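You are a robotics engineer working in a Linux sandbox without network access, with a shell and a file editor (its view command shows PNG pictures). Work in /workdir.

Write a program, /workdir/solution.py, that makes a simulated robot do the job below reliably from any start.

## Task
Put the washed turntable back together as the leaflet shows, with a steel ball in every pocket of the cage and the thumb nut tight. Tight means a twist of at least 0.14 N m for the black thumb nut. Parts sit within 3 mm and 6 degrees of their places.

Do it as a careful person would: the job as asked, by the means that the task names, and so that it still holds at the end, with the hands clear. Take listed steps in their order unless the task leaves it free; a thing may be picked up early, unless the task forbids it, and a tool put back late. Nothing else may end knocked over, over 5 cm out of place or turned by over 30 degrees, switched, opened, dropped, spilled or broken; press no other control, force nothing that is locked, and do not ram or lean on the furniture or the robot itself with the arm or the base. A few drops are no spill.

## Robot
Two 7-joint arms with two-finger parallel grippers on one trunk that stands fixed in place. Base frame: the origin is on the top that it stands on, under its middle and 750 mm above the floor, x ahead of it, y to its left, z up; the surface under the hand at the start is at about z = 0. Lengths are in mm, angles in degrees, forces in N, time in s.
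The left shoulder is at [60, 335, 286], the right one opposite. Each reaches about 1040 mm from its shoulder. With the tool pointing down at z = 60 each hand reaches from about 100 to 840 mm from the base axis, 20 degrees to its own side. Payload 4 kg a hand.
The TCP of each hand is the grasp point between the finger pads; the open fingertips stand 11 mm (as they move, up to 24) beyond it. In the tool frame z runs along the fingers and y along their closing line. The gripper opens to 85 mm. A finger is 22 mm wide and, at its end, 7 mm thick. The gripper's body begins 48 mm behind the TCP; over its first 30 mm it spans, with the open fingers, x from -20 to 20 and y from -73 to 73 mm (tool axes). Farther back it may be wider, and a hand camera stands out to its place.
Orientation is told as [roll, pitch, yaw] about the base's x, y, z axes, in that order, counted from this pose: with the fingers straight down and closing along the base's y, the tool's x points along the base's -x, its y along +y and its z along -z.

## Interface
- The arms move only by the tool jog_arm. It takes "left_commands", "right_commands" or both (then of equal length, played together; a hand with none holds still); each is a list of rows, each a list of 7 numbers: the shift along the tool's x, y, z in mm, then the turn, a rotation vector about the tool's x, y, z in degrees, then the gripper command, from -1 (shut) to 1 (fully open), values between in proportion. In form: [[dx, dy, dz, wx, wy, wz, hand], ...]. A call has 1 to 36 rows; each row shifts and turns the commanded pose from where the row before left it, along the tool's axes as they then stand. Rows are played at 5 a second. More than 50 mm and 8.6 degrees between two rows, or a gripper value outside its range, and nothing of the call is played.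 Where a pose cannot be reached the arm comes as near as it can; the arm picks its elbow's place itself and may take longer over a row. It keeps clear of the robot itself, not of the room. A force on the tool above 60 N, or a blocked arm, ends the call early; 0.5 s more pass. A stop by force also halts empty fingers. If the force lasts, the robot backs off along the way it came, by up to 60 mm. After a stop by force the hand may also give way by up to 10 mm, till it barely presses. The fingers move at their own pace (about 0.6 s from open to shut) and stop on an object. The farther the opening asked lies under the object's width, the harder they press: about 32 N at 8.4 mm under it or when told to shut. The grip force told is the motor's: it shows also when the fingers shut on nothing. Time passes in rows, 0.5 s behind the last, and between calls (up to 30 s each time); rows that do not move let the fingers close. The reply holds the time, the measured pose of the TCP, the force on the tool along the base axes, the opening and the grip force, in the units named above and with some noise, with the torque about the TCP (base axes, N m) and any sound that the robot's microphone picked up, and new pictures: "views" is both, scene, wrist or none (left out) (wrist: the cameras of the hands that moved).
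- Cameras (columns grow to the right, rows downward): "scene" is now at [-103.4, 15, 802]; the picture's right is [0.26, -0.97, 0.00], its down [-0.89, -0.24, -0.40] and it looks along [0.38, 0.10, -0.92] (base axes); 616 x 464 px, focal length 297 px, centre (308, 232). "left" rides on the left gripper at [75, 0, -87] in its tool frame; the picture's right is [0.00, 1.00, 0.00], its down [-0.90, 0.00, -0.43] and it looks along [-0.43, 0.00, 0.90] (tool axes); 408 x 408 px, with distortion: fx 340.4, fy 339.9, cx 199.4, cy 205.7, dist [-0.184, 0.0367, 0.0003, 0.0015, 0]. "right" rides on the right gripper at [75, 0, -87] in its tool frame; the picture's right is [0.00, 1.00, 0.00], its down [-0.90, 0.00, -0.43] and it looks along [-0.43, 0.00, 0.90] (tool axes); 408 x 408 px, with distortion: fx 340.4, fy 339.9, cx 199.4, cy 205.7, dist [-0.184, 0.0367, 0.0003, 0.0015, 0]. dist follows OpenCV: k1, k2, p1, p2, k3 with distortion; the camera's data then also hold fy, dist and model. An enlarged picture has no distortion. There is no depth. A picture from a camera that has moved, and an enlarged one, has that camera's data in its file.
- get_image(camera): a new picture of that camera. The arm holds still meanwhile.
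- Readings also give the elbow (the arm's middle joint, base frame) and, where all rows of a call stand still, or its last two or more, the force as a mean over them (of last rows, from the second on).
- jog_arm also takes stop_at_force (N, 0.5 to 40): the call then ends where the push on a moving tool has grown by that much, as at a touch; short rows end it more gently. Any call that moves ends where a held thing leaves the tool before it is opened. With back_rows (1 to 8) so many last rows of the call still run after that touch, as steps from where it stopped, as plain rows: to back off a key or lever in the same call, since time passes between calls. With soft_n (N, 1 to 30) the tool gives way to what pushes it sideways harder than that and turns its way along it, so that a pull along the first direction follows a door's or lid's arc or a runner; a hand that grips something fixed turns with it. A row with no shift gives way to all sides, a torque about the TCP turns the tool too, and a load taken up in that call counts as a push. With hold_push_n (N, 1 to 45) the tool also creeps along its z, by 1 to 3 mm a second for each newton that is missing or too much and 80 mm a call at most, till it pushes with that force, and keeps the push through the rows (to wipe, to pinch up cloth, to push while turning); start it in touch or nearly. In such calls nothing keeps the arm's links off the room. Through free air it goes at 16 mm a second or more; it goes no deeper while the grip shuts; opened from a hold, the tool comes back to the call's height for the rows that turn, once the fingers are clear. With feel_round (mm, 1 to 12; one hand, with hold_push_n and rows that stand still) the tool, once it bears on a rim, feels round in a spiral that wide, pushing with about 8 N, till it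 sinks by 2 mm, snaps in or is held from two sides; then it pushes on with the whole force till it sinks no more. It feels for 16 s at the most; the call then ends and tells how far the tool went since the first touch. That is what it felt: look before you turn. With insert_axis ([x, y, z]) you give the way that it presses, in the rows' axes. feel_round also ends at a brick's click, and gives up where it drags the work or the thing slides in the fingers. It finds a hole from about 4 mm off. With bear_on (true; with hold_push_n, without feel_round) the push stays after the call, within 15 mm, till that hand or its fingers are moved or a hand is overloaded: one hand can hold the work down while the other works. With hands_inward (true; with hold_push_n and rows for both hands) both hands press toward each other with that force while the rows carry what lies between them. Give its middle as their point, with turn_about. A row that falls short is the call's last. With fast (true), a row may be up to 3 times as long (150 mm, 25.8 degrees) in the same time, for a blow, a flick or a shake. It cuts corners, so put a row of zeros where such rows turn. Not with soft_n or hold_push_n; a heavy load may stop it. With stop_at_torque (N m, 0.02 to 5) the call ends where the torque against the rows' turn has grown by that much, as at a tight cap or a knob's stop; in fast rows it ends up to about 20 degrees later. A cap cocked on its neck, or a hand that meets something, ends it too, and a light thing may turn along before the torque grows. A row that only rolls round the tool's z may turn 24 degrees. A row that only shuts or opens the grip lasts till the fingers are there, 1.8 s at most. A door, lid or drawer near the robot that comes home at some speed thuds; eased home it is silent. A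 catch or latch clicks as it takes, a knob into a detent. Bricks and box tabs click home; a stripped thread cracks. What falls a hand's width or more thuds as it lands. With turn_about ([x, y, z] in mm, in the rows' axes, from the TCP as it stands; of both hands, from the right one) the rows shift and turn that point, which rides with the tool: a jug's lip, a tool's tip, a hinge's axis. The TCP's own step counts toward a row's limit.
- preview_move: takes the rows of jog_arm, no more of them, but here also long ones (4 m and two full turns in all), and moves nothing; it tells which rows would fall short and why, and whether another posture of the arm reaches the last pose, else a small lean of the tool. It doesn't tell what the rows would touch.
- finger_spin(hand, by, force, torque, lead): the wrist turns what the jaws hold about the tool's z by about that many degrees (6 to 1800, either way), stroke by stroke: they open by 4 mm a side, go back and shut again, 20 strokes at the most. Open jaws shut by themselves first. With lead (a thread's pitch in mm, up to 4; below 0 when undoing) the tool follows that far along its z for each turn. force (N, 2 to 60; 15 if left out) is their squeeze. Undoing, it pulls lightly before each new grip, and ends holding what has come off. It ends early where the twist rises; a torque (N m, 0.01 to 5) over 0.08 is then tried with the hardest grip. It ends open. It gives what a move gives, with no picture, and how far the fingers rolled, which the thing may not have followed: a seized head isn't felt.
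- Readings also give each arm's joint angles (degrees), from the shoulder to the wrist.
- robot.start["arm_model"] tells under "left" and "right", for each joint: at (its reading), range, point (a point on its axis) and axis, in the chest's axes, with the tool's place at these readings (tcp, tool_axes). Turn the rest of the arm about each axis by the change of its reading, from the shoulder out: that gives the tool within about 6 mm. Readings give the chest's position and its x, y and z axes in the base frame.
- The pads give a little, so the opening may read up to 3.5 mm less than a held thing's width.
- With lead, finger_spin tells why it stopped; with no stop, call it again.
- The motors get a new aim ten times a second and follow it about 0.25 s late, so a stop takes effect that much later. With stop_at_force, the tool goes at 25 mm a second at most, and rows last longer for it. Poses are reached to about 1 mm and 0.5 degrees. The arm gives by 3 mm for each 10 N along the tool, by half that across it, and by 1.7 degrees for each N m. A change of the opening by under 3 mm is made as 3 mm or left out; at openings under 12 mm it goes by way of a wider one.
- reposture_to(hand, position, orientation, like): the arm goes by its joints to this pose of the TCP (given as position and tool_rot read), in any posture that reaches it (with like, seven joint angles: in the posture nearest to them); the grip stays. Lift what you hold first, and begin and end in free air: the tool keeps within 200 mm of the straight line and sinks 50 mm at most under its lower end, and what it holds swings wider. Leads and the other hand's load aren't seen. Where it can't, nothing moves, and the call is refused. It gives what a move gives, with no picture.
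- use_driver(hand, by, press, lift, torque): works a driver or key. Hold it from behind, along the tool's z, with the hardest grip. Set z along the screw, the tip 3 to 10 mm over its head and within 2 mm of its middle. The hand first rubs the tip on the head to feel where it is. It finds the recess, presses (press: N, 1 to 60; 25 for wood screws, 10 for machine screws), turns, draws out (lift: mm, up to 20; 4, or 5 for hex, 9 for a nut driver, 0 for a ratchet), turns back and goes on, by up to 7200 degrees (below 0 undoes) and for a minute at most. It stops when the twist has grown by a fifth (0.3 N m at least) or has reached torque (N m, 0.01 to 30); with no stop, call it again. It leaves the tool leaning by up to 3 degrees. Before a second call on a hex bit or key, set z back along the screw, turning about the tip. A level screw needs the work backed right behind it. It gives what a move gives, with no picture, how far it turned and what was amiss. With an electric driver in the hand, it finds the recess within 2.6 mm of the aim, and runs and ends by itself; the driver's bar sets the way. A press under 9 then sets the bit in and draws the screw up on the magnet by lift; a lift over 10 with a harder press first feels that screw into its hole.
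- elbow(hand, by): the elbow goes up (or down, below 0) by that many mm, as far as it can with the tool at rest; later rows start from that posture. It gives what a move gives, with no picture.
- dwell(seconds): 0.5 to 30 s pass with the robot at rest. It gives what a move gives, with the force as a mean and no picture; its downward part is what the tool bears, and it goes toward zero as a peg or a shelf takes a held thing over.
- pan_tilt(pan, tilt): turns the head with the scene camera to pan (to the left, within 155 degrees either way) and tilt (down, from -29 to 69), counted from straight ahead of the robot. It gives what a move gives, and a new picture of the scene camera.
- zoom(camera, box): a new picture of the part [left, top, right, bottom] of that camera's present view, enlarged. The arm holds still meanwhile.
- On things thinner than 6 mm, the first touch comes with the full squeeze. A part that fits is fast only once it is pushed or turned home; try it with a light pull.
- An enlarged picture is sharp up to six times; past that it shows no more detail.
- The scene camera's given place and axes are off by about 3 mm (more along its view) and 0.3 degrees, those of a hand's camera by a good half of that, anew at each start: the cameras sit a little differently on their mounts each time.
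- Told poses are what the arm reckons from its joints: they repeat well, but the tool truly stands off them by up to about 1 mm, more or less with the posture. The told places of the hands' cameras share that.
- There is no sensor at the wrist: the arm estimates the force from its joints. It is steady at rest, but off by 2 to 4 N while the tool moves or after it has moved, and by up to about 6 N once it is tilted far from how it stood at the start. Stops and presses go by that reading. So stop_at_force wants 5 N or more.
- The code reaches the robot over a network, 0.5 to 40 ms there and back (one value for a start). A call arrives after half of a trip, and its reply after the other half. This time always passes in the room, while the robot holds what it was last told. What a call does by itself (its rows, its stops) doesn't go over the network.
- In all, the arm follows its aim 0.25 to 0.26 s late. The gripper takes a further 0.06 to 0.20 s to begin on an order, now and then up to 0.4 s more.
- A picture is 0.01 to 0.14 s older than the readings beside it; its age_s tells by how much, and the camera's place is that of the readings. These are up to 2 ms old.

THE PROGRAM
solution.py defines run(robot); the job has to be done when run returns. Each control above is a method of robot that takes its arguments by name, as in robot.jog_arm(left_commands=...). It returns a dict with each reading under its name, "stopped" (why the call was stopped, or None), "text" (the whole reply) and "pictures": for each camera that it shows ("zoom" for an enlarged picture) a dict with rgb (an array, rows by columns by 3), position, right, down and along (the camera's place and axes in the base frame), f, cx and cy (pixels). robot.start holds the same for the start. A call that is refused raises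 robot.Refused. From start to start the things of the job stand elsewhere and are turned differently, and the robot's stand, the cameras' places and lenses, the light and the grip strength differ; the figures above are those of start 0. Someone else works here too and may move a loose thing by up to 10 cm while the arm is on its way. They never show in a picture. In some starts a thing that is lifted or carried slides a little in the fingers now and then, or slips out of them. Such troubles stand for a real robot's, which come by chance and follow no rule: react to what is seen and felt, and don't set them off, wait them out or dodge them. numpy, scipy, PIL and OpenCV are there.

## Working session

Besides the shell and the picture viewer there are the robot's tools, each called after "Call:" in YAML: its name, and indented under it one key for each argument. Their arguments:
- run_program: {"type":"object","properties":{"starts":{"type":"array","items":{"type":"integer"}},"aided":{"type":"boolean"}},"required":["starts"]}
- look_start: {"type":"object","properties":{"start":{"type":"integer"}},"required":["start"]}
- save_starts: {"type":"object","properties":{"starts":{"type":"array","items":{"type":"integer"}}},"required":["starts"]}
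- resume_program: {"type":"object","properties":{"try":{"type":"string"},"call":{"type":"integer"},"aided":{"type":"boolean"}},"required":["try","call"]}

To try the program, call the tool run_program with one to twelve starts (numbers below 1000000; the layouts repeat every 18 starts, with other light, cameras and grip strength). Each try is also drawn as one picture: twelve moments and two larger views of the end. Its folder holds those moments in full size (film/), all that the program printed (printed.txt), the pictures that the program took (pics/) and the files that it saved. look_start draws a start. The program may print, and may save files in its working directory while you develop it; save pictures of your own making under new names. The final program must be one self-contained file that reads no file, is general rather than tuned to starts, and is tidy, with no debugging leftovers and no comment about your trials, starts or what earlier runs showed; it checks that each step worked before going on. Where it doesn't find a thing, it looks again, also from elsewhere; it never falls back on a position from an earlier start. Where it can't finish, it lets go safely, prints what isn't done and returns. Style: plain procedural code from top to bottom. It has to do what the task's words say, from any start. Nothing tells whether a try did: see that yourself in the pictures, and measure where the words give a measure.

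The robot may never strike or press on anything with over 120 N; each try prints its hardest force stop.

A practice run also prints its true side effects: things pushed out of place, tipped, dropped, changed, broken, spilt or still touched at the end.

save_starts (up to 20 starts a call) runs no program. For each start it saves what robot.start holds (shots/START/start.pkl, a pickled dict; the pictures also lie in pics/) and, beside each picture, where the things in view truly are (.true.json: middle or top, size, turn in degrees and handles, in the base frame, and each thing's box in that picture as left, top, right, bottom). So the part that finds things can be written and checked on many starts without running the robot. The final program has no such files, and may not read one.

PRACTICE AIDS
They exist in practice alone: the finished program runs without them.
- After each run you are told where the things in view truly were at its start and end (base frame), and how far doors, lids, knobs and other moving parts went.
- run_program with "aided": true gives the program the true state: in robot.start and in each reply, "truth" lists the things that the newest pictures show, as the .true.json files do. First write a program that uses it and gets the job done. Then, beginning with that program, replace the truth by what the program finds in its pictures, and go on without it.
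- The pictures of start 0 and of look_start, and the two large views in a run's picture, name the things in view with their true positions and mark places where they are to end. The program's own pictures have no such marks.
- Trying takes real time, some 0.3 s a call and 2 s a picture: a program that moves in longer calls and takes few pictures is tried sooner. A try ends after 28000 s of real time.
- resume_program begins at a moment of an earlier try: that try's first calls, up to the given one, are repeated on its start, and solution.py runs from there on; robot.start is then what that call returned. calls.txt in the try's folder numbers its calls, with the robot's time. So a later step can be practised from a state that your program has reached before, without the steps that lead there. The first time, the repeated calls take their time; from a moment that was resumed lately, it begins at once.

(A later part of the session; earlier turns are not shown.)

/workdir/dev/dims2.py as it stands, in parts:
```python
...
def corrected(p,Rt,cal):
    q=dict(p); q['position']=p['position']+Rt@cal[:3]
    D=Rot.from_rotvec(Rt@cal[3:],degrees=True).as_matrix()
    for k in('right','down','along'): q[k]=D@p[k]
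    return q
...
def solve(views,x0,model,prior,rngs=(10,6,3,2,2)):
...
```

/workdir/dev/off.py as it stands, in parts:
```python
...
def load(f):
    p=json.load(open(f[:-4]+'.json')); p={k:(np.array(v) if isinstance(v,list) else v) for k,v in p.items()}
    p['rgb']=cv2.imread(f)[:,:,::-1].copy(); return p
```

View /workdir/tmp/a.png

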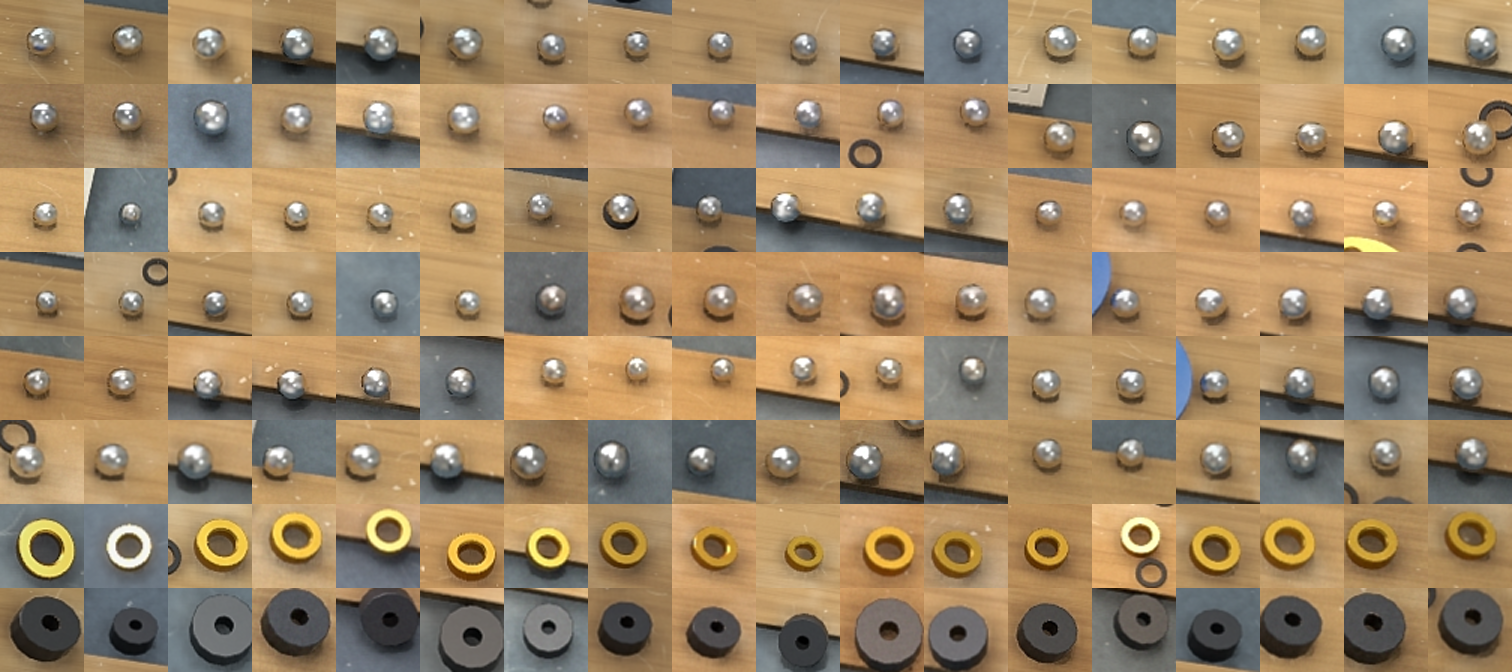

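View /workdir/tmp/b.png

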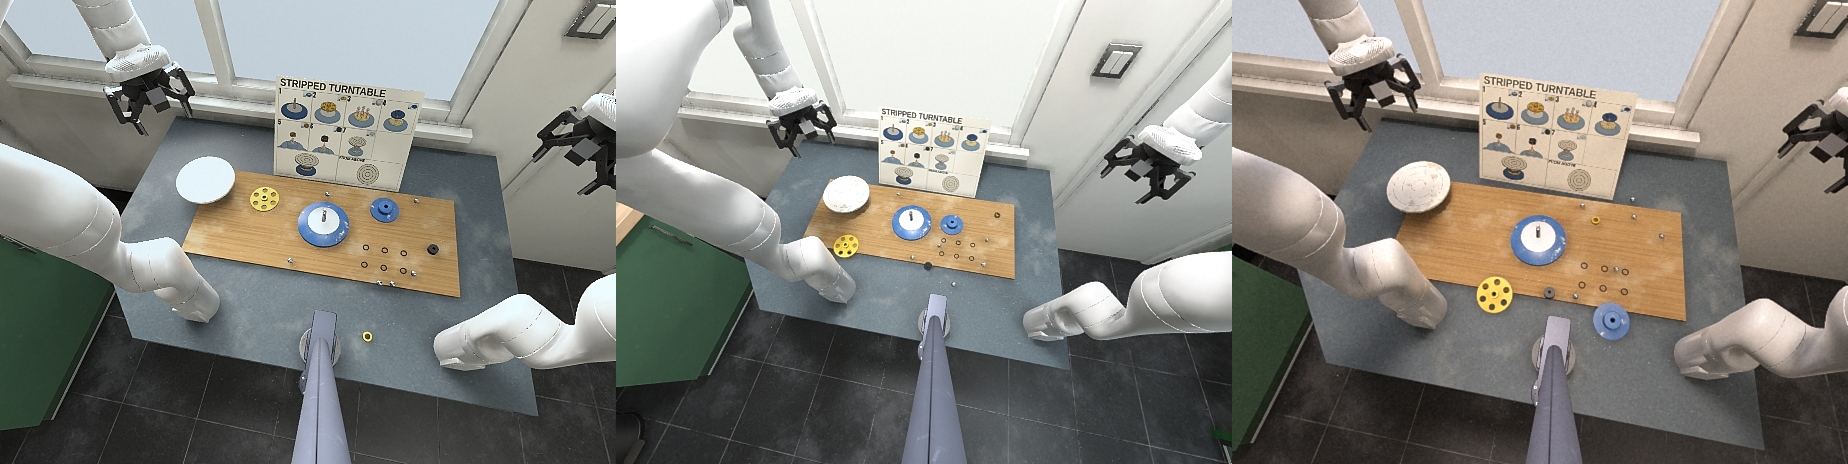

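```bash
cd /workdir; cat > dev/p1.py <<'E'
"""Reassemble a stripped turntable: cage, six balls, hub, collar, thumb nut, plate.

Lengths are in mm and angles in degrees. A pose is a 4 x 4 matrix in the base frame; a part's
own origin is the middle of its underside and its z is its axis.
"""
import cv2
import numpy as np
from scipy.ndimage import maximum_filter
from scipy.spatial.transform import Rotation

# ---------------------------------------------------------------- the parts and the gripper

# Each part as a stack of cylinders (radius, bottom, top) ...
SOLIDS = {
    "foot": [(78, 0, 10), (47, 10, 26), (6, 26, 74), (4, 74, 88)],
    "cage": [(46, 0, 6), (11, 6, 15)],
    "ball": [(8, 0, 16)],
    "hub": [(45, 0, 6), (22, 6, 22), (19.5, 22, 24)],
    "collar": [(12, 0, 8)],
    "nut": [(14.3, 0, 14)],
    "plate": [(28, 0, 46), (90, 46, 53.4)],
}
# ... and the circular edges that a camera sees of it (radius, height).
RIMS = {
    "foot": [(78, 10), (47.05, 26)],
    "cage": [(45.85, 6), (46, 0), (6.5, 15)],
    "hub": [(44.95, 6), (45, 0), (6.5, 24), (19.45, 24)],
    "collar": [(12, 8), (12, 0), (6.5, 8)],
    "nut": [(14.3, 14), (14.3, 0), (4.35, 14)],
    "plate": [(90, 53.2)],
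}
POCKET_CIRCLE, POCKET_RADIUS, BALL_RADIUS = 33.0, 8.75, 8.0
BOARD_TOP, RACE_HEIGHT, SPINDLE_HEIGHT = 10.0, 26.0, 88.0
TABLE_AREA = np.array([[-60.0, -480.0], [660.0, 700.0]])
UP = np.array([0.0, 0.0, 1.0])


def unit(v):
    return v / np.linalg.norm(v, axis=-1, keepdims=True)


def turn(vector):
    return Rotation.from_rotvec(vector, degrees=True).as_matrix()


def turn_of(matrix):
    return Rotation.from_matrix(matrix).as_rotvec(degrees=True)


def pose(position=(0, 0, 0), axes=np.eye(3)):
    out = np.eye(4)
    out[:3, :3], out[:3, 3] = axes, position
    return out


def shifted(frame, shift):
    return pose(frame[:3, 3] + shift, frame[:3, :3])


def apply(frame, points):
    return np.asarray(points, float) @ frame[:3, :3].T + frame[:3, 3]


def swing(a, b):
    """The shortest rotation that takes direction a to direction b."""
    cross = np.cross(a, b)
    size = np.linalg.norm(cross)
    return turn(cross / max(size, 1e-12) * np.degrees(np.arctan2(size, a @ b)))


def tilt_of(frame):
    return float(np.degrees(np.arccos(min(1.0, abs(frame[2, 2])))))


def heading(angle):
    return np.array([np.cos(np.radians(angle)), np.sin(np.radians(angle)), 0.0])


def finger_reach(gap):
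    """How far the fingertips stand beyond the TCP."""
    return 24.4 - 13.4 * ((gap - 10) / 75) ** 2


def gripper_boxes(gap):
    """Pads, fingers, linkage, body, wrist and camera as (low corner, high corner) in tool axes."""
    tip, half = finger_reach(gap), gap / 2
    boxes = [([-20, -40, -78], [20, 40, -48]), ([-46, -46, -330], [46, 46, -78]),
             ([46, -25, -125], [92, 25, -92])]
    for x, y0, y1, z0, z1 in ((11, half, half + 7.5, tip - 18, tip),
                              (11, half, half + 14, tip - 38, tip - 18),
                              (14, half + 2, half + 31, tip - 58, tip - 38),
                              (20, 0, 65 + gap / 10, -88, min(tip - 58, -40))):
        boxes += [([-x, y0, z0], [x, y1, z1]), ([-x, -y1, z0], [x, -y0, z1])]
    return np.array(boxes, float)


E
cat > dev/p2.py <<'E'
# ---------------------------------------------------------------- measuring in pictures

def project(picture, points):
    """Pixel (column, row) of base-frame points, with whole numbers at pixel centres."""
    d = np.asarray(points, float) - picture["position"]
    depth = np.maximum(d @ picture["along"], 1.0)
    x, y = d @ picture["right"] / depth, d @ picture["down"] / depth
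    if "dist" in picture:
        k1, k2, p1, p2, k3 = picture["dist"]
        r2 = np.minimum(x * x + y * y, 1.2)
        s = 1 + r2 * (k1 + r2 * (k2 + r2 * k3))
        x, y = (x * s + 2 * p1 * x * y + p2 * (r2 + 2 * x * x),
                y * s + 2 * p2 * x * y + p1 * (r2 + 2 * y * y))
    return np.stack([picture["cx"] - 0.5 + picture["f"] * x,
                     picture["cy"] - 0.5 + picture.get("fy", picture["f"]) * y], -1)


def pixels_per_mm(picture, point):
    return picture["f"] / ((point - picture["position"]) @ picture["along"])


def in_picture(picture, pixels, margin=0):
    size = np.array(picture["rgb"].shape[1::-1])
    return ((pixels >= margin) & (pixels <= size - 1 - margin)).all(-1)


def sample(image, pixels):
    pixels = pixels.astype(np.float32)
    return cv2.remap(image, pixels[..., 0], pixels[..., 1], cv2.INTER_LINEAR,
                     borderMode=cv2.BORDER_REPLICATE)


def log_colours(rgb):
    return np.log(rgb.astype(np.float32) + 20)


def edge_field(image, blur, floor):
    """Edge direction at twice its angle, as a complex number whose size nears 1 on a clear edge."""
    smooth = cv2.GaussianBlur(image, (0, 0), blur)
    gx = cv2.Sobel(smooth, -1, 1, 0) * (blur / 8)
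    gy = cv2.Sobel(smooth, -1, 0, 1) * (blur / 8)
    xx, yy, xy = (gx * gx).sum(2), (gy * gy).sum(2), (gx * gy).sum(2)
    return (xx - yy + 2j * xy) / (xx + yy + floor ** 2)


def behind_part(points, eye, kind, frame):
    """Which points a part hides from the eye."""
    into = np.linalg.inv(frame)
    start = apply(into, points)
    ray = apply(into, eye) - start
    ray[np.abs(ray) < 1e-9] = 1e-9
    nearest = -(start[:, :2] * ray[:, :2]).sum(1) / (ray[:, :2] ** 2).sum(1)
    hidden = np.zeros(len(points), bool)
    for radius, bottom, top in SOLIDS[kind]:
        a, b = (bottom + 0.3 - start[:, 2]) / ray[:, 2], (top - 0.3 - start[:, 2]) / ray[:, 2]
        low, high = np.maximum(np.minimum(a, b), 0), np.minimum(np.maximum(a, b), 1)
        closest = start[:, :2] + np.clip(nearest, low, high)[:, None] * ray[:, :2]
        hidden |= (low < high) & (np.linalg.norm(closest, axis=1) < radius - 0.15)
    return hidden


def gripper_mask(picture):
    """Where a hand's own fingers stand in the picture of its camera."""
    mask = np.zeros(picture["rgb"].shape[:2], np.uint8)
    if "tool" in picture:
        for low, high in gripper_boxes(picture["gap"])[3:]:
            corners = np.array(np.meshgrid(*zip(low, high))).reshape(3, -1).T
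            pixels = np.clip(project(picture, apply(picture["tool"], corners)), -2e4, 2e4)
            cv2.fillConvexPoly(mask, cv2.convexHull(pixels.astype(np.int32)), 1)
    return mask


def model_edges(kind, frame, eye):
    """Points on a part's edges, and next to each a second point along the same edge."""
    def circle(radius, middle, count):
        angle = np.arange(count)[:, None] * 2 * np.pi / count + [0, 0.01]
        return np.stack([np.cos(angle), np.sin(angle), 0 * angle], -1) * radius + middle

    if kind == "ball":
        middle = frame[:3, 3] + BALL_RADIUS * frame[:3, 2]
        facing = pose(middle, swing(UP, unit(eye - middle)))
        return apply(facing, circle(BALL_RADIUS * 1.001, 0, 72))
    circles = [circle(r, h * UP, int(np.clip(5 * r, 40, 110))) for r, h in RIMS[kind]]
    if kind == "cage":
        circles += [circle(POCKET_RADIUS, POCKET_CIRCLE * heading(60 * i) + 6 * UP, 24) for i in range(6)]
    return apply(frame, np.concatenate(circles))


def visible_edges(picture, kind, frame, others, mask):
    """Pixels and normals of a part's edges, and which of them the picture can show."""
    eye = picture["position"]
    points = model_edges(kind, frame, eye)
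    pixels = project(picture, points)
    along = unit(pixels[:, 1] - pixels[:, 0])
    pixels = pixels[:, 0]
    shown = in_picture(picture, pixels, 3) & (sample(mask, pixels[None])[0] == 0)
    for other, place in list(others) + ([] if kind == "ball" else [(kind, frame)]):
        shown &= ~behind_part(points[:, 0], eye, other, place)
    return pixels, along[:, ::-1] * [1, -1], shown


def edge_support(field, pixels, normals, shifts=np.zeros((1, 2))):
    """For each shift in the picture, how well its edges agree with the model's (1 at best)."""
    at = np.rint(pixels[None] + shifts[:, None]).astype(int)
    values = field[at[..., 1].clip(0, field.shape[0] - 1), at[..., 0].clip(0, field.shape[1] - 1)]
    return (values * (normals[:, 0] - 1j * normals[:, 1]) ** 2).real.mean(1)


def nearest_edges(image, pixels, normals, span):
    """The offset of the clearest edge along each normal, and its strength."""
    steps = np.linspace(-span, span, 33)
    line = pixels[:, None] + steps[None, :, None] * normals[:, None]
    along = (normals[:, ::-1] * [1, -1])[:, None]
    profile = sum(sample(image, line + k * along) for k in (-1.5, 0, 1.5)) / 3
    strength = np.linalg.norm(np.gradient(profile, steps, axis=1), axis=2)
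    best = (strength * np.exp(-(steps / span) ** 2)).argmax(1).clip(1, len(steps) - 2)
    before, peak, after = (strength[np.arange(len(best)), best + k] for k in (-1, 0, 1))
    between = (0.5 * (before - after) / np.minimum(before - 2 * peak + after, -1e-9)).clip(-1, 1)
    return steps[best] + between * (steps[1] - steps[0]), peak


def nudged(frame, change):
    return pose(frame[:3, 3] + change[:3], turn(change[3:]) @ frame[:3, :3])


def refine_pose(picture, image, kind, frame, prior, spread, others, mask, spans):
    """Pull a model onto the picture's edges; `spread` is how far from `prior` it may plausibly lie."""
    for span in spans:
        pixels, normals, shown = visible_edges(picture, kind, frame, others, mask)
        if shown.sum() < 12:
            break
        pixels, normals = pixels[shown], normals[shown]
        offsets, strength = nearest_edges(image, pixels, normals, span)
        moved = [project(picture, model_edges(kind, nudged(frame, 0.01 * e), picture["position"])[shown, 0])
                 for e in np.eye(6)]
        jacobian = np.stack([((m - pixels) * normals).sum(1) / 0.01 for m in moved], 1)
        astray = np.r_[frame[:3, 3] - prior[:3, 3], turn_of(frame[:3, :3] @ prior[:3, :3].T)]
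        trust, scale = np.minimum(strength / 0.03, 1), max(0.5, span / 5)
        change = np.zeros(6)
        for _ in range(6):
            weight = trust / (1 + ((offsets - jacobian @ change) / scale) ** 2) ** 2 / (3 * scale) ** 2
            change = np.linalg.solve(jacobian.T * weight @ jacobian + np.diag(spread ** -2.0),
                                     jacobian.T * weight @ offsets - astray * spread ** -2.0)
        frame = nudged(frame, change)
    return frame


def fit_part(picture, kind, guesses, search, spread, others=()):
    """The pose that explains the picture best, within `search` mm of a guess, and its edge support."""
    image, mask = log_colours(picture["rgb"]), gripper_mask(picture)
    scale = pixels_per_mm(picture, guesses[0][:3, 3])
    blur = max(1.0, scale * (0.2 + SOLIDS[kind][-1][0] / 200 + SOLIDS[kind][0][0] / 100))
    coarse, fine = edge_field(image, blur, 0.02), edge_field(image, 1.2, 0.012)
    steps = np.arange(-int(search * scale / blur), int(search * scale / blur) + 1) * blur
    shifts = np.stack(np.meshgrid(steps, steps), -1).reshape(-1, 2)
    starts = []
    for guess in guesses:
        pixels, normals, shown = visible_edges(picture, kind, guess, others, mask)
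        if shown.sum() < 24:
            continue
        support = edge_support(coarse, pixels[shown], normals[shown], shifts)
        across = shifts[support.argmax()] / scale @ [picture["right"], picture["down"]]
        ray = guess[:3, 3] + across - picture["position"]
        starts.append((support.max(), shifted(guess, across - ray * across[2] / ray[2])))
    image = cv2.GaussianBlur(image, (0, 0), 0.9)
    best, best_support = guesses[0], 0.0
    for _, start in sorted(starts, key=lambda s: -s[0])[:4]:
        spans = [3 * blur, 3 * blur, 2 * blur, 2 * blur, 1 + blur, 1 + blur, 2.5, 2.5]
        frame = refine_pose(picture, image, kind, start, start, np.array(spread, float), others, mask, spans)
        pixels, normals, shown = visible_edges(picture, kind, frame, others, mask)
        support = edge_support(fine, pixels[shown], normals[shown])[0] if shown.sum() >= 24 else 0.0
        if support > best_support:
            best, best_support = frame, float(support)
    return best, best_support


def lying_guesses(picture, kind, seen_at):
    """Ways in which a part whose top was seen at this point may lie: on table or board, or aslant."""
    height = 8 if kind == "ball" else RIMS[kind][0][1]
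    ray = seen_at - picture["position"]
    lies = [(0, np.eye(3)), (BOARD_TOP, np.eye(3))]
    if kind in ("cage", "hub", "collar", "nut"):
        tilts = (8,) if kind in ("cage", "hub") else (12, 25, 38)
        lies += [(SOLIDS[kind][0][0] * np.sin(np.radians(t)), turn(t * heading(a)))
                 for t in tilts for a in range(0, 360, 30)]
    guesses = []
    for level, axes in lies:
        top = picture["position"] + ray * (level + height * axes[2, 2] - picture["position"][2]) / ray[2]
        guesses += [pose(top - height * axes[:, 2], axes @ turn(spin * UP))
                    for spin in (range(0, 60, 10) if kind == "cage" else (0,))]
    return guesses


def fit_lying(picture, kind, seen_at, search):
    """The pose of a loose part and its edge support; one that lies flat is set onto table or board."""
    spin = 20 if kind == "cage" else 0.01
    slant = 0.01 if kind == "ball" else 15
    frame, support = fit_part(picture, kind, lying_guesses(picture, kind, seen_at), search,
                              (20, 20, 6, slant, slant, spin))
    level = BOARD_TOP if frame[2, 3] > BOARD_TOP / 2 else 0.0
    if tilt_of(frame) < (1.5 if SOLIDS[kind][0][0] > 20 else 4) and abs(frame[2, 3] - level) < 4:
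        ray = frame[:3, 3] - picture["position"]
        flat = pose(frame[:3, 3] + ray * (level - frame[2, 3]) / ray[2], swing(frame[:3, 2], UP) @ frame[:3, :3])
        frame, flat_support = fit_part(picture, kind, [flat], 1, (5, 5, 0.02, 0.01, 0.01, spin))
        support = max(support, flat_support)
    return frame, support


E
cat > dev/t_fit.py <<'E'
import pickle,sys,time
exec(open('dev/p1.py').read()+open('dev/p2.py').read())
def draw(p,kind,frame,others=(),size=200):
    im=p['rgb'][:,:,::-1].copy()
    px,n,sh=visible_edges(p,kind,frame,others,gripper_mask(p))
    s=size/im.shape[0]; im=cv2.resize(im,None,fx=s,fy=s,interpolation=cv2.INTER_AREA)
    for u in px[sh][::2]: im[int((u[1]+.5)*s),int((u[0]+.5)*s)]=(255,0,255)
    return im
def grid(ims,n):
    ims=list(ims)
    while len(ims)%n: ims.append(0*ims[0])
    return np.vstack([np.hstack(ims[i:i+n]) for i in range(0,len(ims),n)])
if __name__=='__main__':
    D=[pickle.load(open(f'data/s{i}.pkl','rb')) for i in range(18)]
    for kind in sys.argv[1:]:
        ims=[];out=[];t0=time.time()
        for i,d in enumerate(D):
            for t,h,q,z,ps in d['looks']:
                if not t['name'].endswith(kind) or np.hypot(*(ps[0]-t['centre'])[:2])>20: continue
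                c=np.array(t['centre']); top=c+[1.5,-1.5,(8 if kind=='ball' else RIMS[kind][0][1])-t['size'][2]/2]
                f,s=fit_lying(z,kind,top,7)
                e=apply(f,[0,0,t['size'][2]/2])-c
                out.append(f"{i}:{s:.2f} e{np.round(e,1).tolist()} t{tilt_of(f):.0f}/{t['tilt'] if kind!='ball' else ''}")
                ims.append(draw(z,kind,f))
        print(kind,round((time.time()-t0)/len(out),2),'s:',' '.join(out))
        cv2.imwrite(f'tmp/{kind}.png',grid(ims,9))
E
python3 dev/t_fit.py ball nut collar hub cage foot
```

```text
ball 0.14 s: 0:0.84 e[-0.5, 0.3, -0.0] t0/ 0:0.81 e[1.5, 2.4, -10.0] t0/ 0:0.81 e[-0.4, 0.2, -0.0] t0/ 1:0.81 e[2.8, 1.6, -10.0] t0/ 1:0.86 e[3.0, -2.1, -10.0] t0/ 1:0.81 e[3.1, -1.7, -10.0] t0/ 2:0.81 e[1.4, 1.7, -10.0] t0/ 2:0.89 e[2.2, -5.4, -10.0] t0/ 2:0.81 e[3.9, -3.3, -10.0] t0/ 3:0.91 e[-1.7, 1.1, -0.0] t0/ 3:0.84 e[1.3, -0.0, -10.0] t0/ 3:0.83 e[-2.1, 0.6, -0.0] t0/ 4:0.83 e[2.6, 2.8, -10.0] t0/ 4:0.87 e[3.0, 2.1, -10.0] t0/ 4:0.77 e[3.6, -1.1, -10.0] t0/ 5:0.94 e[-0.1, -1.2, 0.0] t0/ 5:0.87 e[0.3, -1.7, -10.0] t0/ 5:0.90 e[-0.4, -0.9, -10.0] t0/ 6:0.85 e[1.5, -1.6, -4.4] t0/ 6:0.85 e[-0.5, 2.6, -0.0] t0/ 6:0.84 e[2.0, 0.5, -10.0] t0/ 7:0.83 e[4.4, 1.0, -10.0] t0/ 7:0.86 e[4.2, -2.9, -10.0] t0/ 8:0.81 e[2.2, 0.3, -4.1] t0/ 8:0.91 e[2.0, -2.6, -10.0] t0/ 8:0.89 e[2.0, -2.8, -10.0] t0/ 9:0.59 e[-5.2, -1.6, 10.0] t0/ 9:0.89 e[1.3, -0.7, -0.0] t0/ 9:0.85 e[2.4, -3.9, -10.0] t0/ 10:0.88 e[-1.3, 0.7, -0.0] t0/ 10:0.89 e[0.2, -2.1, -4.6] t0/ 10:0.84 e[1.1, -2.8, -10.0] t0/ 11:0.80 e[-1.4, 1.4, -0.0] t0/ 11:0.87 e[4.0, -3.3, -10.0] t0/ 11:0.78 e[3.3, -3.5, -10.0] t0/ 12:0.86 e[3.3, -2.8, -10.0] t0/ 12:0.81 e[3.2, -2.8, -10.0] t0/ 12:0.87 e[-0.2, -2.1, -0.0] t0/ 13:0.85 e[-1.2, 0.1, -0.0] t0/ 13:0.91 e[-0.4, 0.2, -0.0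] t0/ 13:0.93 e[-1.1, -0.5, -0.0] t0/ 14:0.72 e[1.0, 3.3, -5.2] t0/ 14:0.86 e[1.7, 4.4, -10.0] t0/ 14:0.89 e[-0.8, 0.9, -0.0] t0/ 15:0.84 e[2.5, 0.5, -10.0] t0/ 15:0.87 e[1.5, 1.4, -10.0] t0/ 16:0.91 e[-2.1, -0.1, 0.0] t0/ 16:0.84 e[-1.5, -0.1, -5.4] t0/ 16:0.90 e[-2.3, -0.1, -0.0] t0/ 17:0.90 e[1.9, -0.9, -0.0] t0/ 17:0.79 e[-0.1, -1.5, -10.0] t0/ 17:0.87 e[-0.7, -1.5, -10.0] t0/
nut 0.35 s: 0:0.94 e[1.6, -3.0, -0.0] t0/0 1:0.91 e[0.3, 0.3, 0.0] t0/0 2:0.88 e[-0.7, -0.9, 0.0] t0/0 3:0.94 e[-0.5, 1.9, 0.0] t0/0 4:0.91 e[1.5, 0.5, -3.6] t41/40 5:0.93 e[-0.1, -1.0, -0.0] t0/0 6:0.86 e[-2.0, 2.5, 1.8] t4/0 7:0.90 e[0.9, -1.3, 0.0] t0/0 8:0.95 e[-0.1, 0.0, -0.0] t0/0 9:0.84 e[0.4, -1.2, -0.2] t35/34 10:0.95 e[0.5, 0.1, -0.0] t0/0 11:0.95 e[1.0, -1.3, -0.0] t0/0 12:0.94 e[1.8, 1.1, 0.0] t0/0 13:0.87 e[-1.0, -0.9, 2.5] t4/0 14:0.88 e[-0.6, 0.9, 0.0] t0/0 15:0.94 e[0.5, 1.2, -4.4] t1/0 16:0.93 e[-1.6, 0.4, 0.0] t0/0 17:0.93 e[2.1, -0.9, 0.0] t0/0
collar 0.37 s: 0:0.97 e[1.2, 0.9, -5.7] t2/0 1:0.96 e[1.7, -0.6, -4.2] t0/0 2:0.96 e[3.1, 1.6, -9.5] t19/0 3:0.97 e[2.0, 3.8, -10.0] t0/0 4:0.97 e[4.7, 1.2, -11.1] t19/0 5:0.98 e[2.7, 0.6, -8.5] t17/0 6:0.97 e[5.2, 0.9, -11.6] t17/0 7:0.95 e[4.7, 1.8, -7.3] t20/0 8:0.97 e[4.4, -0.1, -10.0] t0/0 9:0.95 e[2.0, -1.8, -5.1] t2/0 10:0.97 e[1.4, -3.3, -10.0] t0/0 11:0.95 e[1.2, -3.4, -4.1] t3/0 12:0.97 e[0.0, -2.1, -5.1] t1/0 13:0.97 e[-1.3, -0.6, 0.0] t0/0 14:0.94 e[1.8, 4.6, -10.0] t0/0 15:0.95 e[1.5, 0.0, -10.0] t0/0 16:0.94 e[4.4, -0.2, -10.0] t0/0 17:0.97 e[1.2, -1.3, -10.0] t0/0
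hub 0.32 s: 0:0.88 e[1.1, -3.0, -0.0] t0/0 1:0.94 e[0.5, -0.1, -0.0] t0/0 2:0.89 e[-0.1, -3.5, 0.0] t0/0 3:0.99 e[0.1, 1.9, -0.9] t4/3 4:0.91 e[2.4, -2.0, -10.0] t0/0 5:0.96 e[-1.9, 1.0, -0.0] t0/0 6:0.92 e[-0.2, 2.2, 0.0] t0/0 7:0.95 e[1.6, 0.1, 0.0] t0/0 8:0.96 e[2.1, 0.4, -1.7] t7/7 9:0.93 e[0.3, -1.1, -0.0] t0/0 10:0.95 e[-0.7, 0.6, -0.5] t7/8 11:0.94 e[0.7, -1.7, -0.0] t0/0 12:0.97 e[2.2, 1.0, 1.3] t9/8 13:0.97 e[-0.9, -1.0, 0.0] t0/0 14:0.91 e[-0.2, 0.8, 0.0] t0/0 15:0.88 e[0.5, 1.8, -0.0] t0/0 16:0.99 e[-2.1, -0.9, 0.0] t0/0 17:0.96 e[2.0, -0.6, 0.0] t0/0
cage 0.65 s: 0:0.95 e[-0.6, 0.8, 0.5] t0/0 1:0.94 e[0.8, 0.6, 0.5] t0/0 2:0.92 e[0.4, -1.8, 0.6] t8/8 5:0.97 e[-0.0, -1.1, 0.5] t0/0 7:0.95 e[1.0, 0.1, 0.5] t0/0 8:0.94 e[0.6, -0.7, -1.7] t10/10 9:0.93 e[-1.1, 2.3, 0.5] t0/0 10:0.92 e[0.6, -0.3, -2.0] t10/10 11:0.96 e[-2.2, 0.7, 0.5] t0/0 13:0.97 e[-1.4, -0.8, 0.5] t0/0 16:0.93 e[1.3, 1.6, 0.5] t0/0 17:0.95 e[-3.2, 1.2, 0.5] t0/0
foot 0.16 s: 0:0.99 e[-0.6, 0.6, -0.0] t0/0 1:0.99 e[1.7, 0.6, -0.0] t0/0 2:0.99 e[-0.5, -0.2, 0.0] t0/0 3:0.98 e[-0.8, 1.4, -0.0] t0/0 4:0.99 e[0.1, 0.8, -0.0] t0/0 5:0.99 e[-0.1, -1.7, 0.0] t0/0 6:0.99 e[1.1, -1.4, -0.0] t0/0 7:0.99 e[2.0, -0.6, 0.0] t0/0 8:0.99 e[1.4, -0.4, -0.0] t0/0 9:0.99 e[-1.7, 1.9, 0.0] t0/0 10:0.99 e[0.6, -0.1, -0.0] t0/0 11:0.99 e[-2.1, 0.5, 0.0] t0/0 12:0.99 e[1.3, 1.2, 0.0] t0/0 13:0.99 e[-1.0, -0.5, 0.0] t0/0 14:0.99 e[-0.0, 3.6, -0.0] t0/0 15:0.99 e[-0.4, 0.3, 5.2] t0/0 16:0.99 e[-2.0, -0.8, 0.0] t0/0 17:0.99 e[1.6, -0.4, 0.0] t0/0
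```

```bash
cd /workdir; cat > dev/dims3.py <<'E'
import sys; sys.path.insert(0,'dev')
from t_fit import *
from scipy.optimize import least_squares
D=[pickle.load(open(f'data/s{i}.pkl','rb')) for i in range(18)]
A=np.linspace(0,2*np.pi,120,endpoint=False)
def circ(p,img,c,r,ball=False,spans=(8,5,3,2,2)):
    c=np.array(c,float); x=np.array([c[0],c[1],r])
    def pts(x):
        m=np.r_[x[:2],c[2]]; R=swing(UP,unit(p['position']-m)) if ball else np.eye(3)
        return project(p,m+np.c_[np.cos(A),np.sin(A),0*A]*x[2]@R.T)
    for sp in spans:
        u=pts(x); t=unit(np.roll(u,-1,0)-np.roll(u,1,0)); n=t[:,::-1]*[1,-1]
        o,s=nearest_edges(img,u,n,sp); e=u+o[:,None]*n
        x=least_squares(lambda x:((pts(x)-e)*n).sum(1),x,loss='cauchy',f_scale=.7).x
    return x
out={}
for i,d in enumerate(D):
    dz={}
    for t,h,q,z,ps in d['looks']:
        k=t['name'].split()[-1]
        if k in('foot','hub','cage') and t['tilt']==0 and np.hypot(*(ps[0]-t['centre'])[:2])<20:
            c=np.array([*t['centre'][:2],10.]); f,s=fit_part(z,k,[pose(c,turn(a*UP)) for a in range(0,60,10)],7,(20,20,20,.2,.2,20))
            dz.setdefault(h,[]).append((k,round(f[2,3]-10,1)))
    print(i,{h:[(a,float(b)) for a,b in v] for h,v in dz.items()},end=' ')
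    for t,h,q,z,ps in d['looks']:
        k=t['name'].split()[-1]
        if h not in dz or (t['tilt'] and k!='ball') or np.hypot(*(ps[0]-t['centre'])[:2])>20: continue
        z0=t['foot_top_z'][0]+np.mean([b for a,b in dz[h]]); img=cv2.GaussianBlur(log_colours(z['rgb']),(0,0),.9)
        f,s=fit_part(z,k,[pose([*t['centre'][:2],z0],turn(a*UP)) for a in range(0,60,10)],7,(20,20,.01,.01,.01,20))
        if k=='ball': out.setdefault(k,[]).append(circ(z,img,f[:3,3]+8*UP,8,True)[2])
        if k in('nut','collar'):
            for j in(0,2):
                r,hh=RIMS[k][j]; out.setdefault(k+str(j),[]).append(circ(z,img,f[:3,3]+hh*UP,r,spans=(4,3,2,2))[2])
        if k=='cage':
            for j in range(6):
                x=circ(z,img,apply(f,33*heading(60*j)+6*UP),8.75,spans=(4,3,2,2)); out.setdefault('pr',[]).append(x[2]); out.setdefault('pc',[]).append(np.linalg.norm(x[:2]-f[:2,3]))
print()
for k,v in out.items(): print(k,np.round(np.percentile(v,[0,25,50,75,100]),2))
ims=[l[3]['rgb'][54:354,54:354,::-1] for i,k in ((2,'collar'),(12,'collar'),(13,'collar'),(9,'ball'),(14,'ball')) for l in [[l for l in D[i]['looks'] if l[0]['name'].endswith(k)][0]]]
cv2.imwrite('tmp/a.png',np.hstack(ims))
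E
python3 dev/dims3.py
```

```text
0 {'left': [('cage', -1.1), ('foot', -0.7)], 'right': [('hub', -1.9)]} 1 {'left': [('cage', -1.9), ('foot', -2.1)], 'right': [('hub', -1.2)]} 2 {'left': [('foot', 0.3)], 'right': [('hub', 0.2)]} 3 {'left': [('foot', -0.9)]} 4 {'left': [('foot', -1.9)], 'right': [('hub', -6.3)]} 5 {'left': [('cage', 2.4), ('foot', 2.7)], 'right': [('hub', -0.6)]} 6 {'left': [('foot', -1.3)], 'right': [('hub', 1.1)]} 7 {'left': [('cage', 1.3), ('foot', 2.0)], 'right': [('hub', 0.3)]} 8 {'left': [('foot', -1.6)]} 9 {'left': [('cage', 0.0), ('foot', 0.4)], 'right': [('hub', -0.5)]} 10 {'right': [('foot', -1.9)]} 11 {'left': [('cage', 0.6), ('foot', 0.8)], 'right': [('hub', -2.1)]} 12 {'left': [('foot', 0.9)]} 13 {'left': [('cage', 1.5), ('foot', 1.6)], 'right': [('hub', 1.3)]} 14 {'left': [('foot', -3.2)], 'right': [('hub', 2.0)]} 15 {'left': [('foot', 5.3)], 'right': [('hub', -3.8)]} 16 {'left': [('foot', 2.3), ('hub', 1.9)], 'right': [('cage', -1.2)]} 17 {'left': [('foot', 1.2), ('hub', 0.5)], 'right': [('cage', -1.7)]} 
pr [8.38 8.55 8.56 8.59 8.65]
pc [31.86 31.93 31.96 31.98 32.04]
collar0 [11.48 11.79 11.79 11.81 11.99]
collar2 [6.38 6.41 6.42 6.44 6.79]
ball [7.6  7.73 7.91 7.94 8.11]
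nut0 [14.12 14.15 14.19 14.21 14.49]
nut2 [4.24 4.29 4.31 4.33 4.36]
```

View /workdir/tmp/a.png

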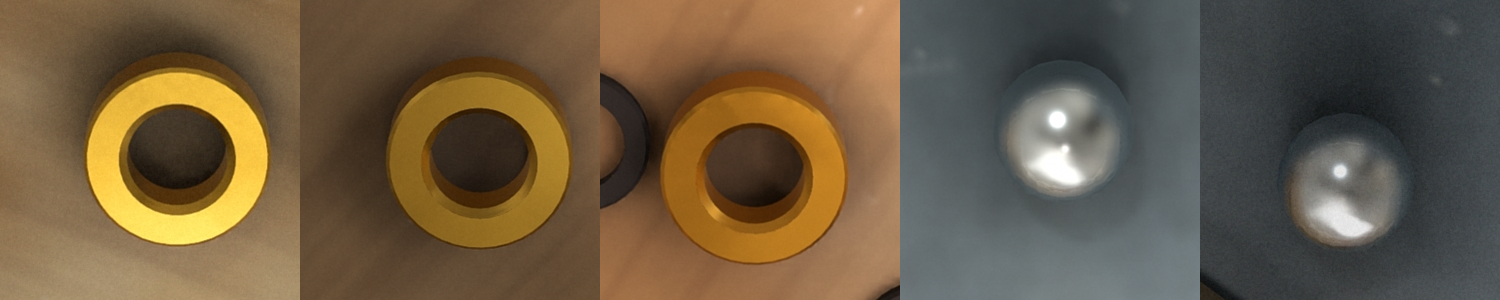

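```bash
cd /workdir; python3 - <<'E'
import re
s=open('dev/p1.py').read()
s=s.replace('''"collar": [(12, 8), (12, 0), (6.5, 8)],''','''"collar": [(11.75, 8), (11.9, 0.3), (7.4, 8), (6.42, 7)],''')
s=s.replace('''"nut": [(14.3, 14), (14.3, 0), (4.35, 14)],''','''"nut": [(14.2, 14), (14.2, 0), (4.32, 14)],''')
s=s.replace('''"nut": [(14.3, 0, 14)],''','''"nut": [(14.2, 0, 14)],''').replace('"collar": [(12, 0, 8)]','"collar": [(11.9, 0, 8)]')
s=s.replace("33.0, 8.75, 8.0","32.0, 8.56, 8.0")
open('dev/p1.py','w').write(s)
s=open('dev/p2.py').read()
a=s.index('def nearest_edges'); 
s=s[:a]+'''def nearest_edges(image, pixels, normals, span):
    """The offset of the clearest edge along each normal, and its strength."""
    steps = np.linspace(-span, span, 33)
    line = pixels[:, None] + steps[None, :, None] * normals[:, None]
    along = (normals[:, ::-1] * [1, -1])[:, None]
    profile = sum(sample(image, line + k * along) for k in (-3, -1.5, 0, 1.5, 3)) / 5
    strength = np.linalg.norm(np.gradient(profile, steps, axis=1), axis=2)
    best = (strength * np.exp(-(steps / span) ** 2)).argmax(1).clip(1, len(steps) - 2)
    before, peak, after = (strength[np.arange(len(best)), best + k] for k in (-1, 0, 1))
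    between = (0.5 * (before - after) / np.minimum(before - 2 * peak + after, -1e-9)).clip(-1, 1)
    return steps[best] + between * (steps[1] - steps[0]), peak


def nudged(frame, change):
    return pose(frame[:3, 3] + change[:3], turn(change[3:]) @ frame[:3, :3])


def prepare(picture, kind, point):
    """A picture together with the filtered images that fitting this kind of part needs."""
    image = log_colours(picture["rgb"])
    scale = pixels_per_mm(picture, point)
    blur = max(1.0, scale * (0.15 + SOLIDS[kind][0][0] / 100))
    return dict(picture, mask=gripper_mask(picture), blur=blur, smooth=cv2.GaussianBlur(image, (0, 0), 0.9),
                coarse=edge_field(image, blur, 0.02), fine=edge_field(image, 1.2, 0.012))


def refine_pose(views, kind, start, spread, others):
    """Pull a model onto the pictures' edges; `spread` is how far from `start` it may plausibly lie."""
    frame = start
    for width in (3, 3, 2, 2, 1, 1, 0, 0):
        terms = []
        for view in views:
            pixels, normals, shown = visible_edges(view, kind, frame, others)
            if shown.sum() < 12:
                return frame
            span = max(2.5, width * view["blur"])
            pixels, normals = pixels[shown], normals[shown]
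            offsets, strength = nearest_edges(view["smooth"], pixels, normals, span)
            moved = [project(view, model_edges(kind, nudged(frame, 0.01 * e), view["position"])[shown, 0])
                     for e in np.eye(6)]
            slopes = np.stack([((m - pixels) * normals).sum(1) / 0.01 for m in moved], 1)
            terms.append(np.c_[np.c_[slopes, offsets] / (span / 5), np.minimum(strength / 0.01, 1)])
        terms = np.concatenate(terms)
        slopes, offsets, trust = terms[:, :6], terms[:, 6], terms[:, 7]
        astray = np.r_[frame[:3, 3] - start[:3, 3], turn_of(frame[:3, :3] @ start[:3, :3].T)]
        change = np.zeros(6)
        for _ in range(6):
            weight = trust / (1 + (offsets - slopes @ change) ** 2) ** 2 / 9
            change = np.linalg.solve(slopes.T * weight @ slopes + np.diag(spread ** -2.0),
                                     slopes.T * weight @ offsets - astray * spread ** -2.0)
        frame = nudged(frame, change)
    return frame


def support_of(views, field, kind, frame, others, shifts=np.zeros((1, 2))):
    """For each level shift of a model, how well the pictures' edges agree with it (1 at best)."""
    total = np.zeros(len(shifts))
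    for view in views:
        pixels, normals, shown = visible_edges(view, kind, frame, others)
        if shown.sum() >= 24:
            per_mm = project(view, frame[:3, 3] + np.eye(3)[:2]) - project(view, frame[:3, 3])
            at = np.rint(pixels[shown] + (shifts @ per_mm)[:, None]).astype(int)
            rows, columns = view[field].shape
            found = view[field][at[..., 1].clip(0, rows - 1), at[..., 0].clip(0, columns - 1)]
            total += (found * (normals[shown] @ [1, -1j]) ** 2).real.mean(1)
    return total / len(views)


def fit_part(pictures, kind, guesses, search, spread, others=()):
    """The pose that explains the pictures best, within `search` mm of a guess, and its edge support."""
    views = [prepare(picture, kind, guesses[0][:3, 3]) for picture in pictures]
    step = min(view["blur"] / pixels_per_mm(view, guesses[0][:3, 3]) for view in views) * 1.3
    steps = np.arange(-int(search / step), int(search / step) + 1) * step
    shifts = np.stack(np.meshgrid(steps, steps), -1).reshape(-1, 2)
    starts = []
    for guess in guesses:
        support = support_of(views, "coarse", kind, guess, others, shifts)
        starts.append((support.max(), shifted(guess, np.r_[shifts[support.argmax()], 0])))
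    fits = [refine_pose(views, kind, start, np.array(spread, float), others)
            for _, start in sorted(starts, key=lambda s: -s[0])[:4]]
    supports = [support_of(views, "fine", kind, frame, others)[0] for frame in fits]
    return fits[int(np.argmax(supports))], float(max(supports))


def lying_guesses(kind, eye, seen_at, aslant):
    """Ways in which a part whose top was seen at this point may lie: flat on table or board, or aslant."""
    height = BALL_RADIUS if kind == "ball" else RIMS[kind][0][1]
    lies = [(0, np.eye(3)), (BOARD_TOP, np.eye(3))]
    if aslant:
        tilts = (8,) if kind in ("cage", "hub") else (12, 25, 38)
        lies = [(SOLIDS[kind][0][0] * np.sin(np.radians(t)), turn(t * heading(a)))
                for t in tilts for a in range(0, 360, 30)]
    guesses = []
    for level, axes in lies:
        top = eye + (seen_at - eye) * (level + height * axes[2, 2] - eye[2]) / (seen_at[2] - eye[2])
        guesses += [pose(top - height * axes[:, 2], axes @ turn(spin * UP))
                    for spin in (range(0, 60, 10) if kind == "cage" else (0,))]
    return guesses


def fit_lying(pictures, kind, seen_at, search, others=()):
    """The pose of a loose part and its edge support; it counts as flat unless a slant fits better."""
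    eye, spin = pictures[0]["position"], 20 if kind == "cage" else 0.01
    frame, support = fit_part(pictures, kind, lying_guesses(kind, eye, seen_at, False), search,
                              (20, 20, 0.3, 0.1, 0.1, spin), others)
    if kind != "ball":
        guesses = lying_guesses(kind, eye, seen_at, True) if kind not in ("foot", "plate") else []
        aslant, better = fit_part(pictures, kind, guesses + [frame], search, (20, 20, 4, 15, 15, spin), others)
        if better > support + 0.03 and tilt_of(aslant) > (1.5 if SOLIDS[kind][0][0] > 20 else 5):
            return aslant, better
    return frame, support


'''
a=s.index('def edge_support'); b=s.index('def nearest_edges'); s=s[:a]+s[b:]
s=s.replace('def visible_edges(picture, kind, frame, others, mask):','def visible_edges(view, kind, frame, others):')
s=s.replace('''    eye = picture["position"]
    points = model_edges(kind, frame, eye)
    pixels = project(picture, points)''','''    eye = view["position"]
    points = model_edges(kind, frame, eye)
    pixels = project(view, points)''')
s=s.replace('in_picture(picture, pixels, 3) & (sample(mask, pixels[None])[0] == 0)','in_picture(view, pixels, 3) & (sample(view["mask"], pixels[None])[0] == 0)')
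s=s.replace('circle(BALL_RADIUS * 1.001, 0, 72)','circle(BALL_RADIUS - 0.06, 0, 90)')
open('dev/p2.py','w').write(s)
s=open('dev/t_fit.py').read()
s=s.replace("visible_edges(p,kind,frame,others,gripper_mask(p))","visible_edges(dict(p,mask=gripper_mask(p)),kind,frame,others)")
s=s.replace("""                f,s=fit_lying(z,kind,top,7)""","""                for t2,h2,q2,z2,ps2 in d['looks']:
                    k2=t2['name'].split()[-1]
                    if h2==h and k2 in('foot','hub','cage') and np.hypot(*(ps2[0]-t2['centre'])[:2])<20:
                        f,_=fit_part([z2],k2,[pose([*t2['centre'][:2],10],turn(a*UP)) for a in range(0,60,10)],7,(20,20,20,10,10,20))
                        z=dict(z,position=z['position']-[0,0,apply(f,[0,0,t2['size'][2]/2])[2]-t2['centre'][2]]); break
                f,s=fit_lying([z],kind,top,7)""")
s=s.replace("""out.append(f"{i}:{s:.2f} e{np.round(e,1).tolist()} t{tilt_of(f):.0f}/{t['tilt'] if kind!='ball' else ''}")""","""out.append(f"{i}:{s:.2f}"+(f" e{np.round(e,1).tolist()} t{tilt_of(f):.0f}/{t['tilt']}" if abs(e[2])>1 or (kind!='ball' and abs(tilt_of(f)-t['tilt'])>1.5) else ''))""")
open('dev/t_fit.py','w').write(s)
E
python3 dev/t_fit.py ball nut collar hub cage
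```

```text
ball 0.29 s: 0:0.78 0:0.75 e[1.5, 2.8, -10.0] t0/0 0:0.82 1:0.81 e[3.5, 1.9, -10.0] t0/0 1:0.89 e[3.2, -2.3, -10.0] t0/0 1:0.82 e[3.3, -1.8, -10.0] t0/0 2:0.81 e[1.3, 1.6, -10.0] t0/0 2:0.90 2:0.78 e[3.8, -3.0, -10.0] t0/0 3:0.91 3:0.86 e[1.2, 0.0, -10.0] t0/0 3:0.84 e[0.9, -0.7, -10.0] t0/0 4:0.83 e[2.8, 3.1, -10.0] t0/0 4:0.87 e[3.5, 2.4, -10.0] t0/0 4:0.79 e[5.5, -2.2, -10.0] t0/0 5:0.92 5:0.86 e[0.4, -1.4, -10.0] t0/0 5:0.88 e[-0.3, -0.9, -10.0] t0/0 6:0.83 6:0.83 e[2.2, 2.1, -10.0] t0/0 6:0.83 e[1.7, 0.9, -10.0] t0/0 7:0.79 e[3.8, 1.0, -10.0] t0/0 7:0.90 8:0.79 e[3.9, 2.0, -10.0] t0/0 8:0.91 e[2.4, -2.9, -10.0] t0/0 8:0.88 e[2.5, -3.1, -10.0] t0/0 9:0.70 9:0.88 9:0.85 e[2.4, -4.0, -10.0] t0/0 10:0.81 e[0.8, 2.3, -10.0] t0/0 10:0.87 10:0.84 e[1.6, -3.1, -10.0] t0/0 11:0.79 e[1.1, 2.3, -10.0] t0/0 11:0.87 e[4.9, -3.4, -10.0] t0/0 11:0.80 e[4.0, -3.9, -10.0] t0/0 12:0.85 e[3.4, -3.2, -10.0] t0/0 12:0.80 e[3.3, -3.2, -10.0] t0/0 12:0.86 13:0.80 13:0.86 13:0.89 14:0.73 14:0.84 e[2.4, 5.1, -10.0] t0/0 14:0.90 15:0.85 e[3.6, -0.2, -10.0] t0/0 15:0.81 e[2.6, 1.2, -10.0] t0/0 16:0.91 16:0.84 e[-1.3, 0.8, -10.0] t0/0 16:0.90 17:0.91 17:0.81 e[0.2, -1.6, -10.0] t0/0 17:0.89 e[-0.4, -1.6, -10.0] t0/0
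nut 0.69 s: 0:0.92 1:0.86 2:0.81 3:0.89 4:0.90 5:0.87 6:0.81 7:0.82 8:0.95 9:0.86 10:0.95 11:0.93 12:0.91 13:0.86 e[-1.8, -2.0, 3.9] t6/0 14:0.87 15:0.91 16:0.90 17:0.92
collar 0.71 s: 0:0.94 1:0.96 2:0.97 3:0.96 4:0.96 5:0.96 6:0.98 e[4.3, 0.2, -6.7] t16/0 7:0.97 e[3.7, 1.6, -5.8] t18/0 8:0.96 9:0.96 10:0.95 11:0.89 12:0.93 13:0.92 14:0.96 15:0.95 16:0.94 17:0.96
hub 0.59 s: 0:0.88 1:0.94 2:0.89 3:0.99 4:0.91 5:0.96 6:0.92 7:0.95 8:0.96 9:0.93 10:0.95 e[-0.8, 0.6, -2.3] t7/8 11:0.94 12:0.97 13:0.97 14:0.91 15:0.88 16:0.99 17:0.96
cage 1.07 s: 0:0.99 1:0.99 2:0.99 5:0.99 7:0.99 8:0.99 9:0.99 10:0.99 11:0.99 13:0.79 16:0.99 17:0.99
```

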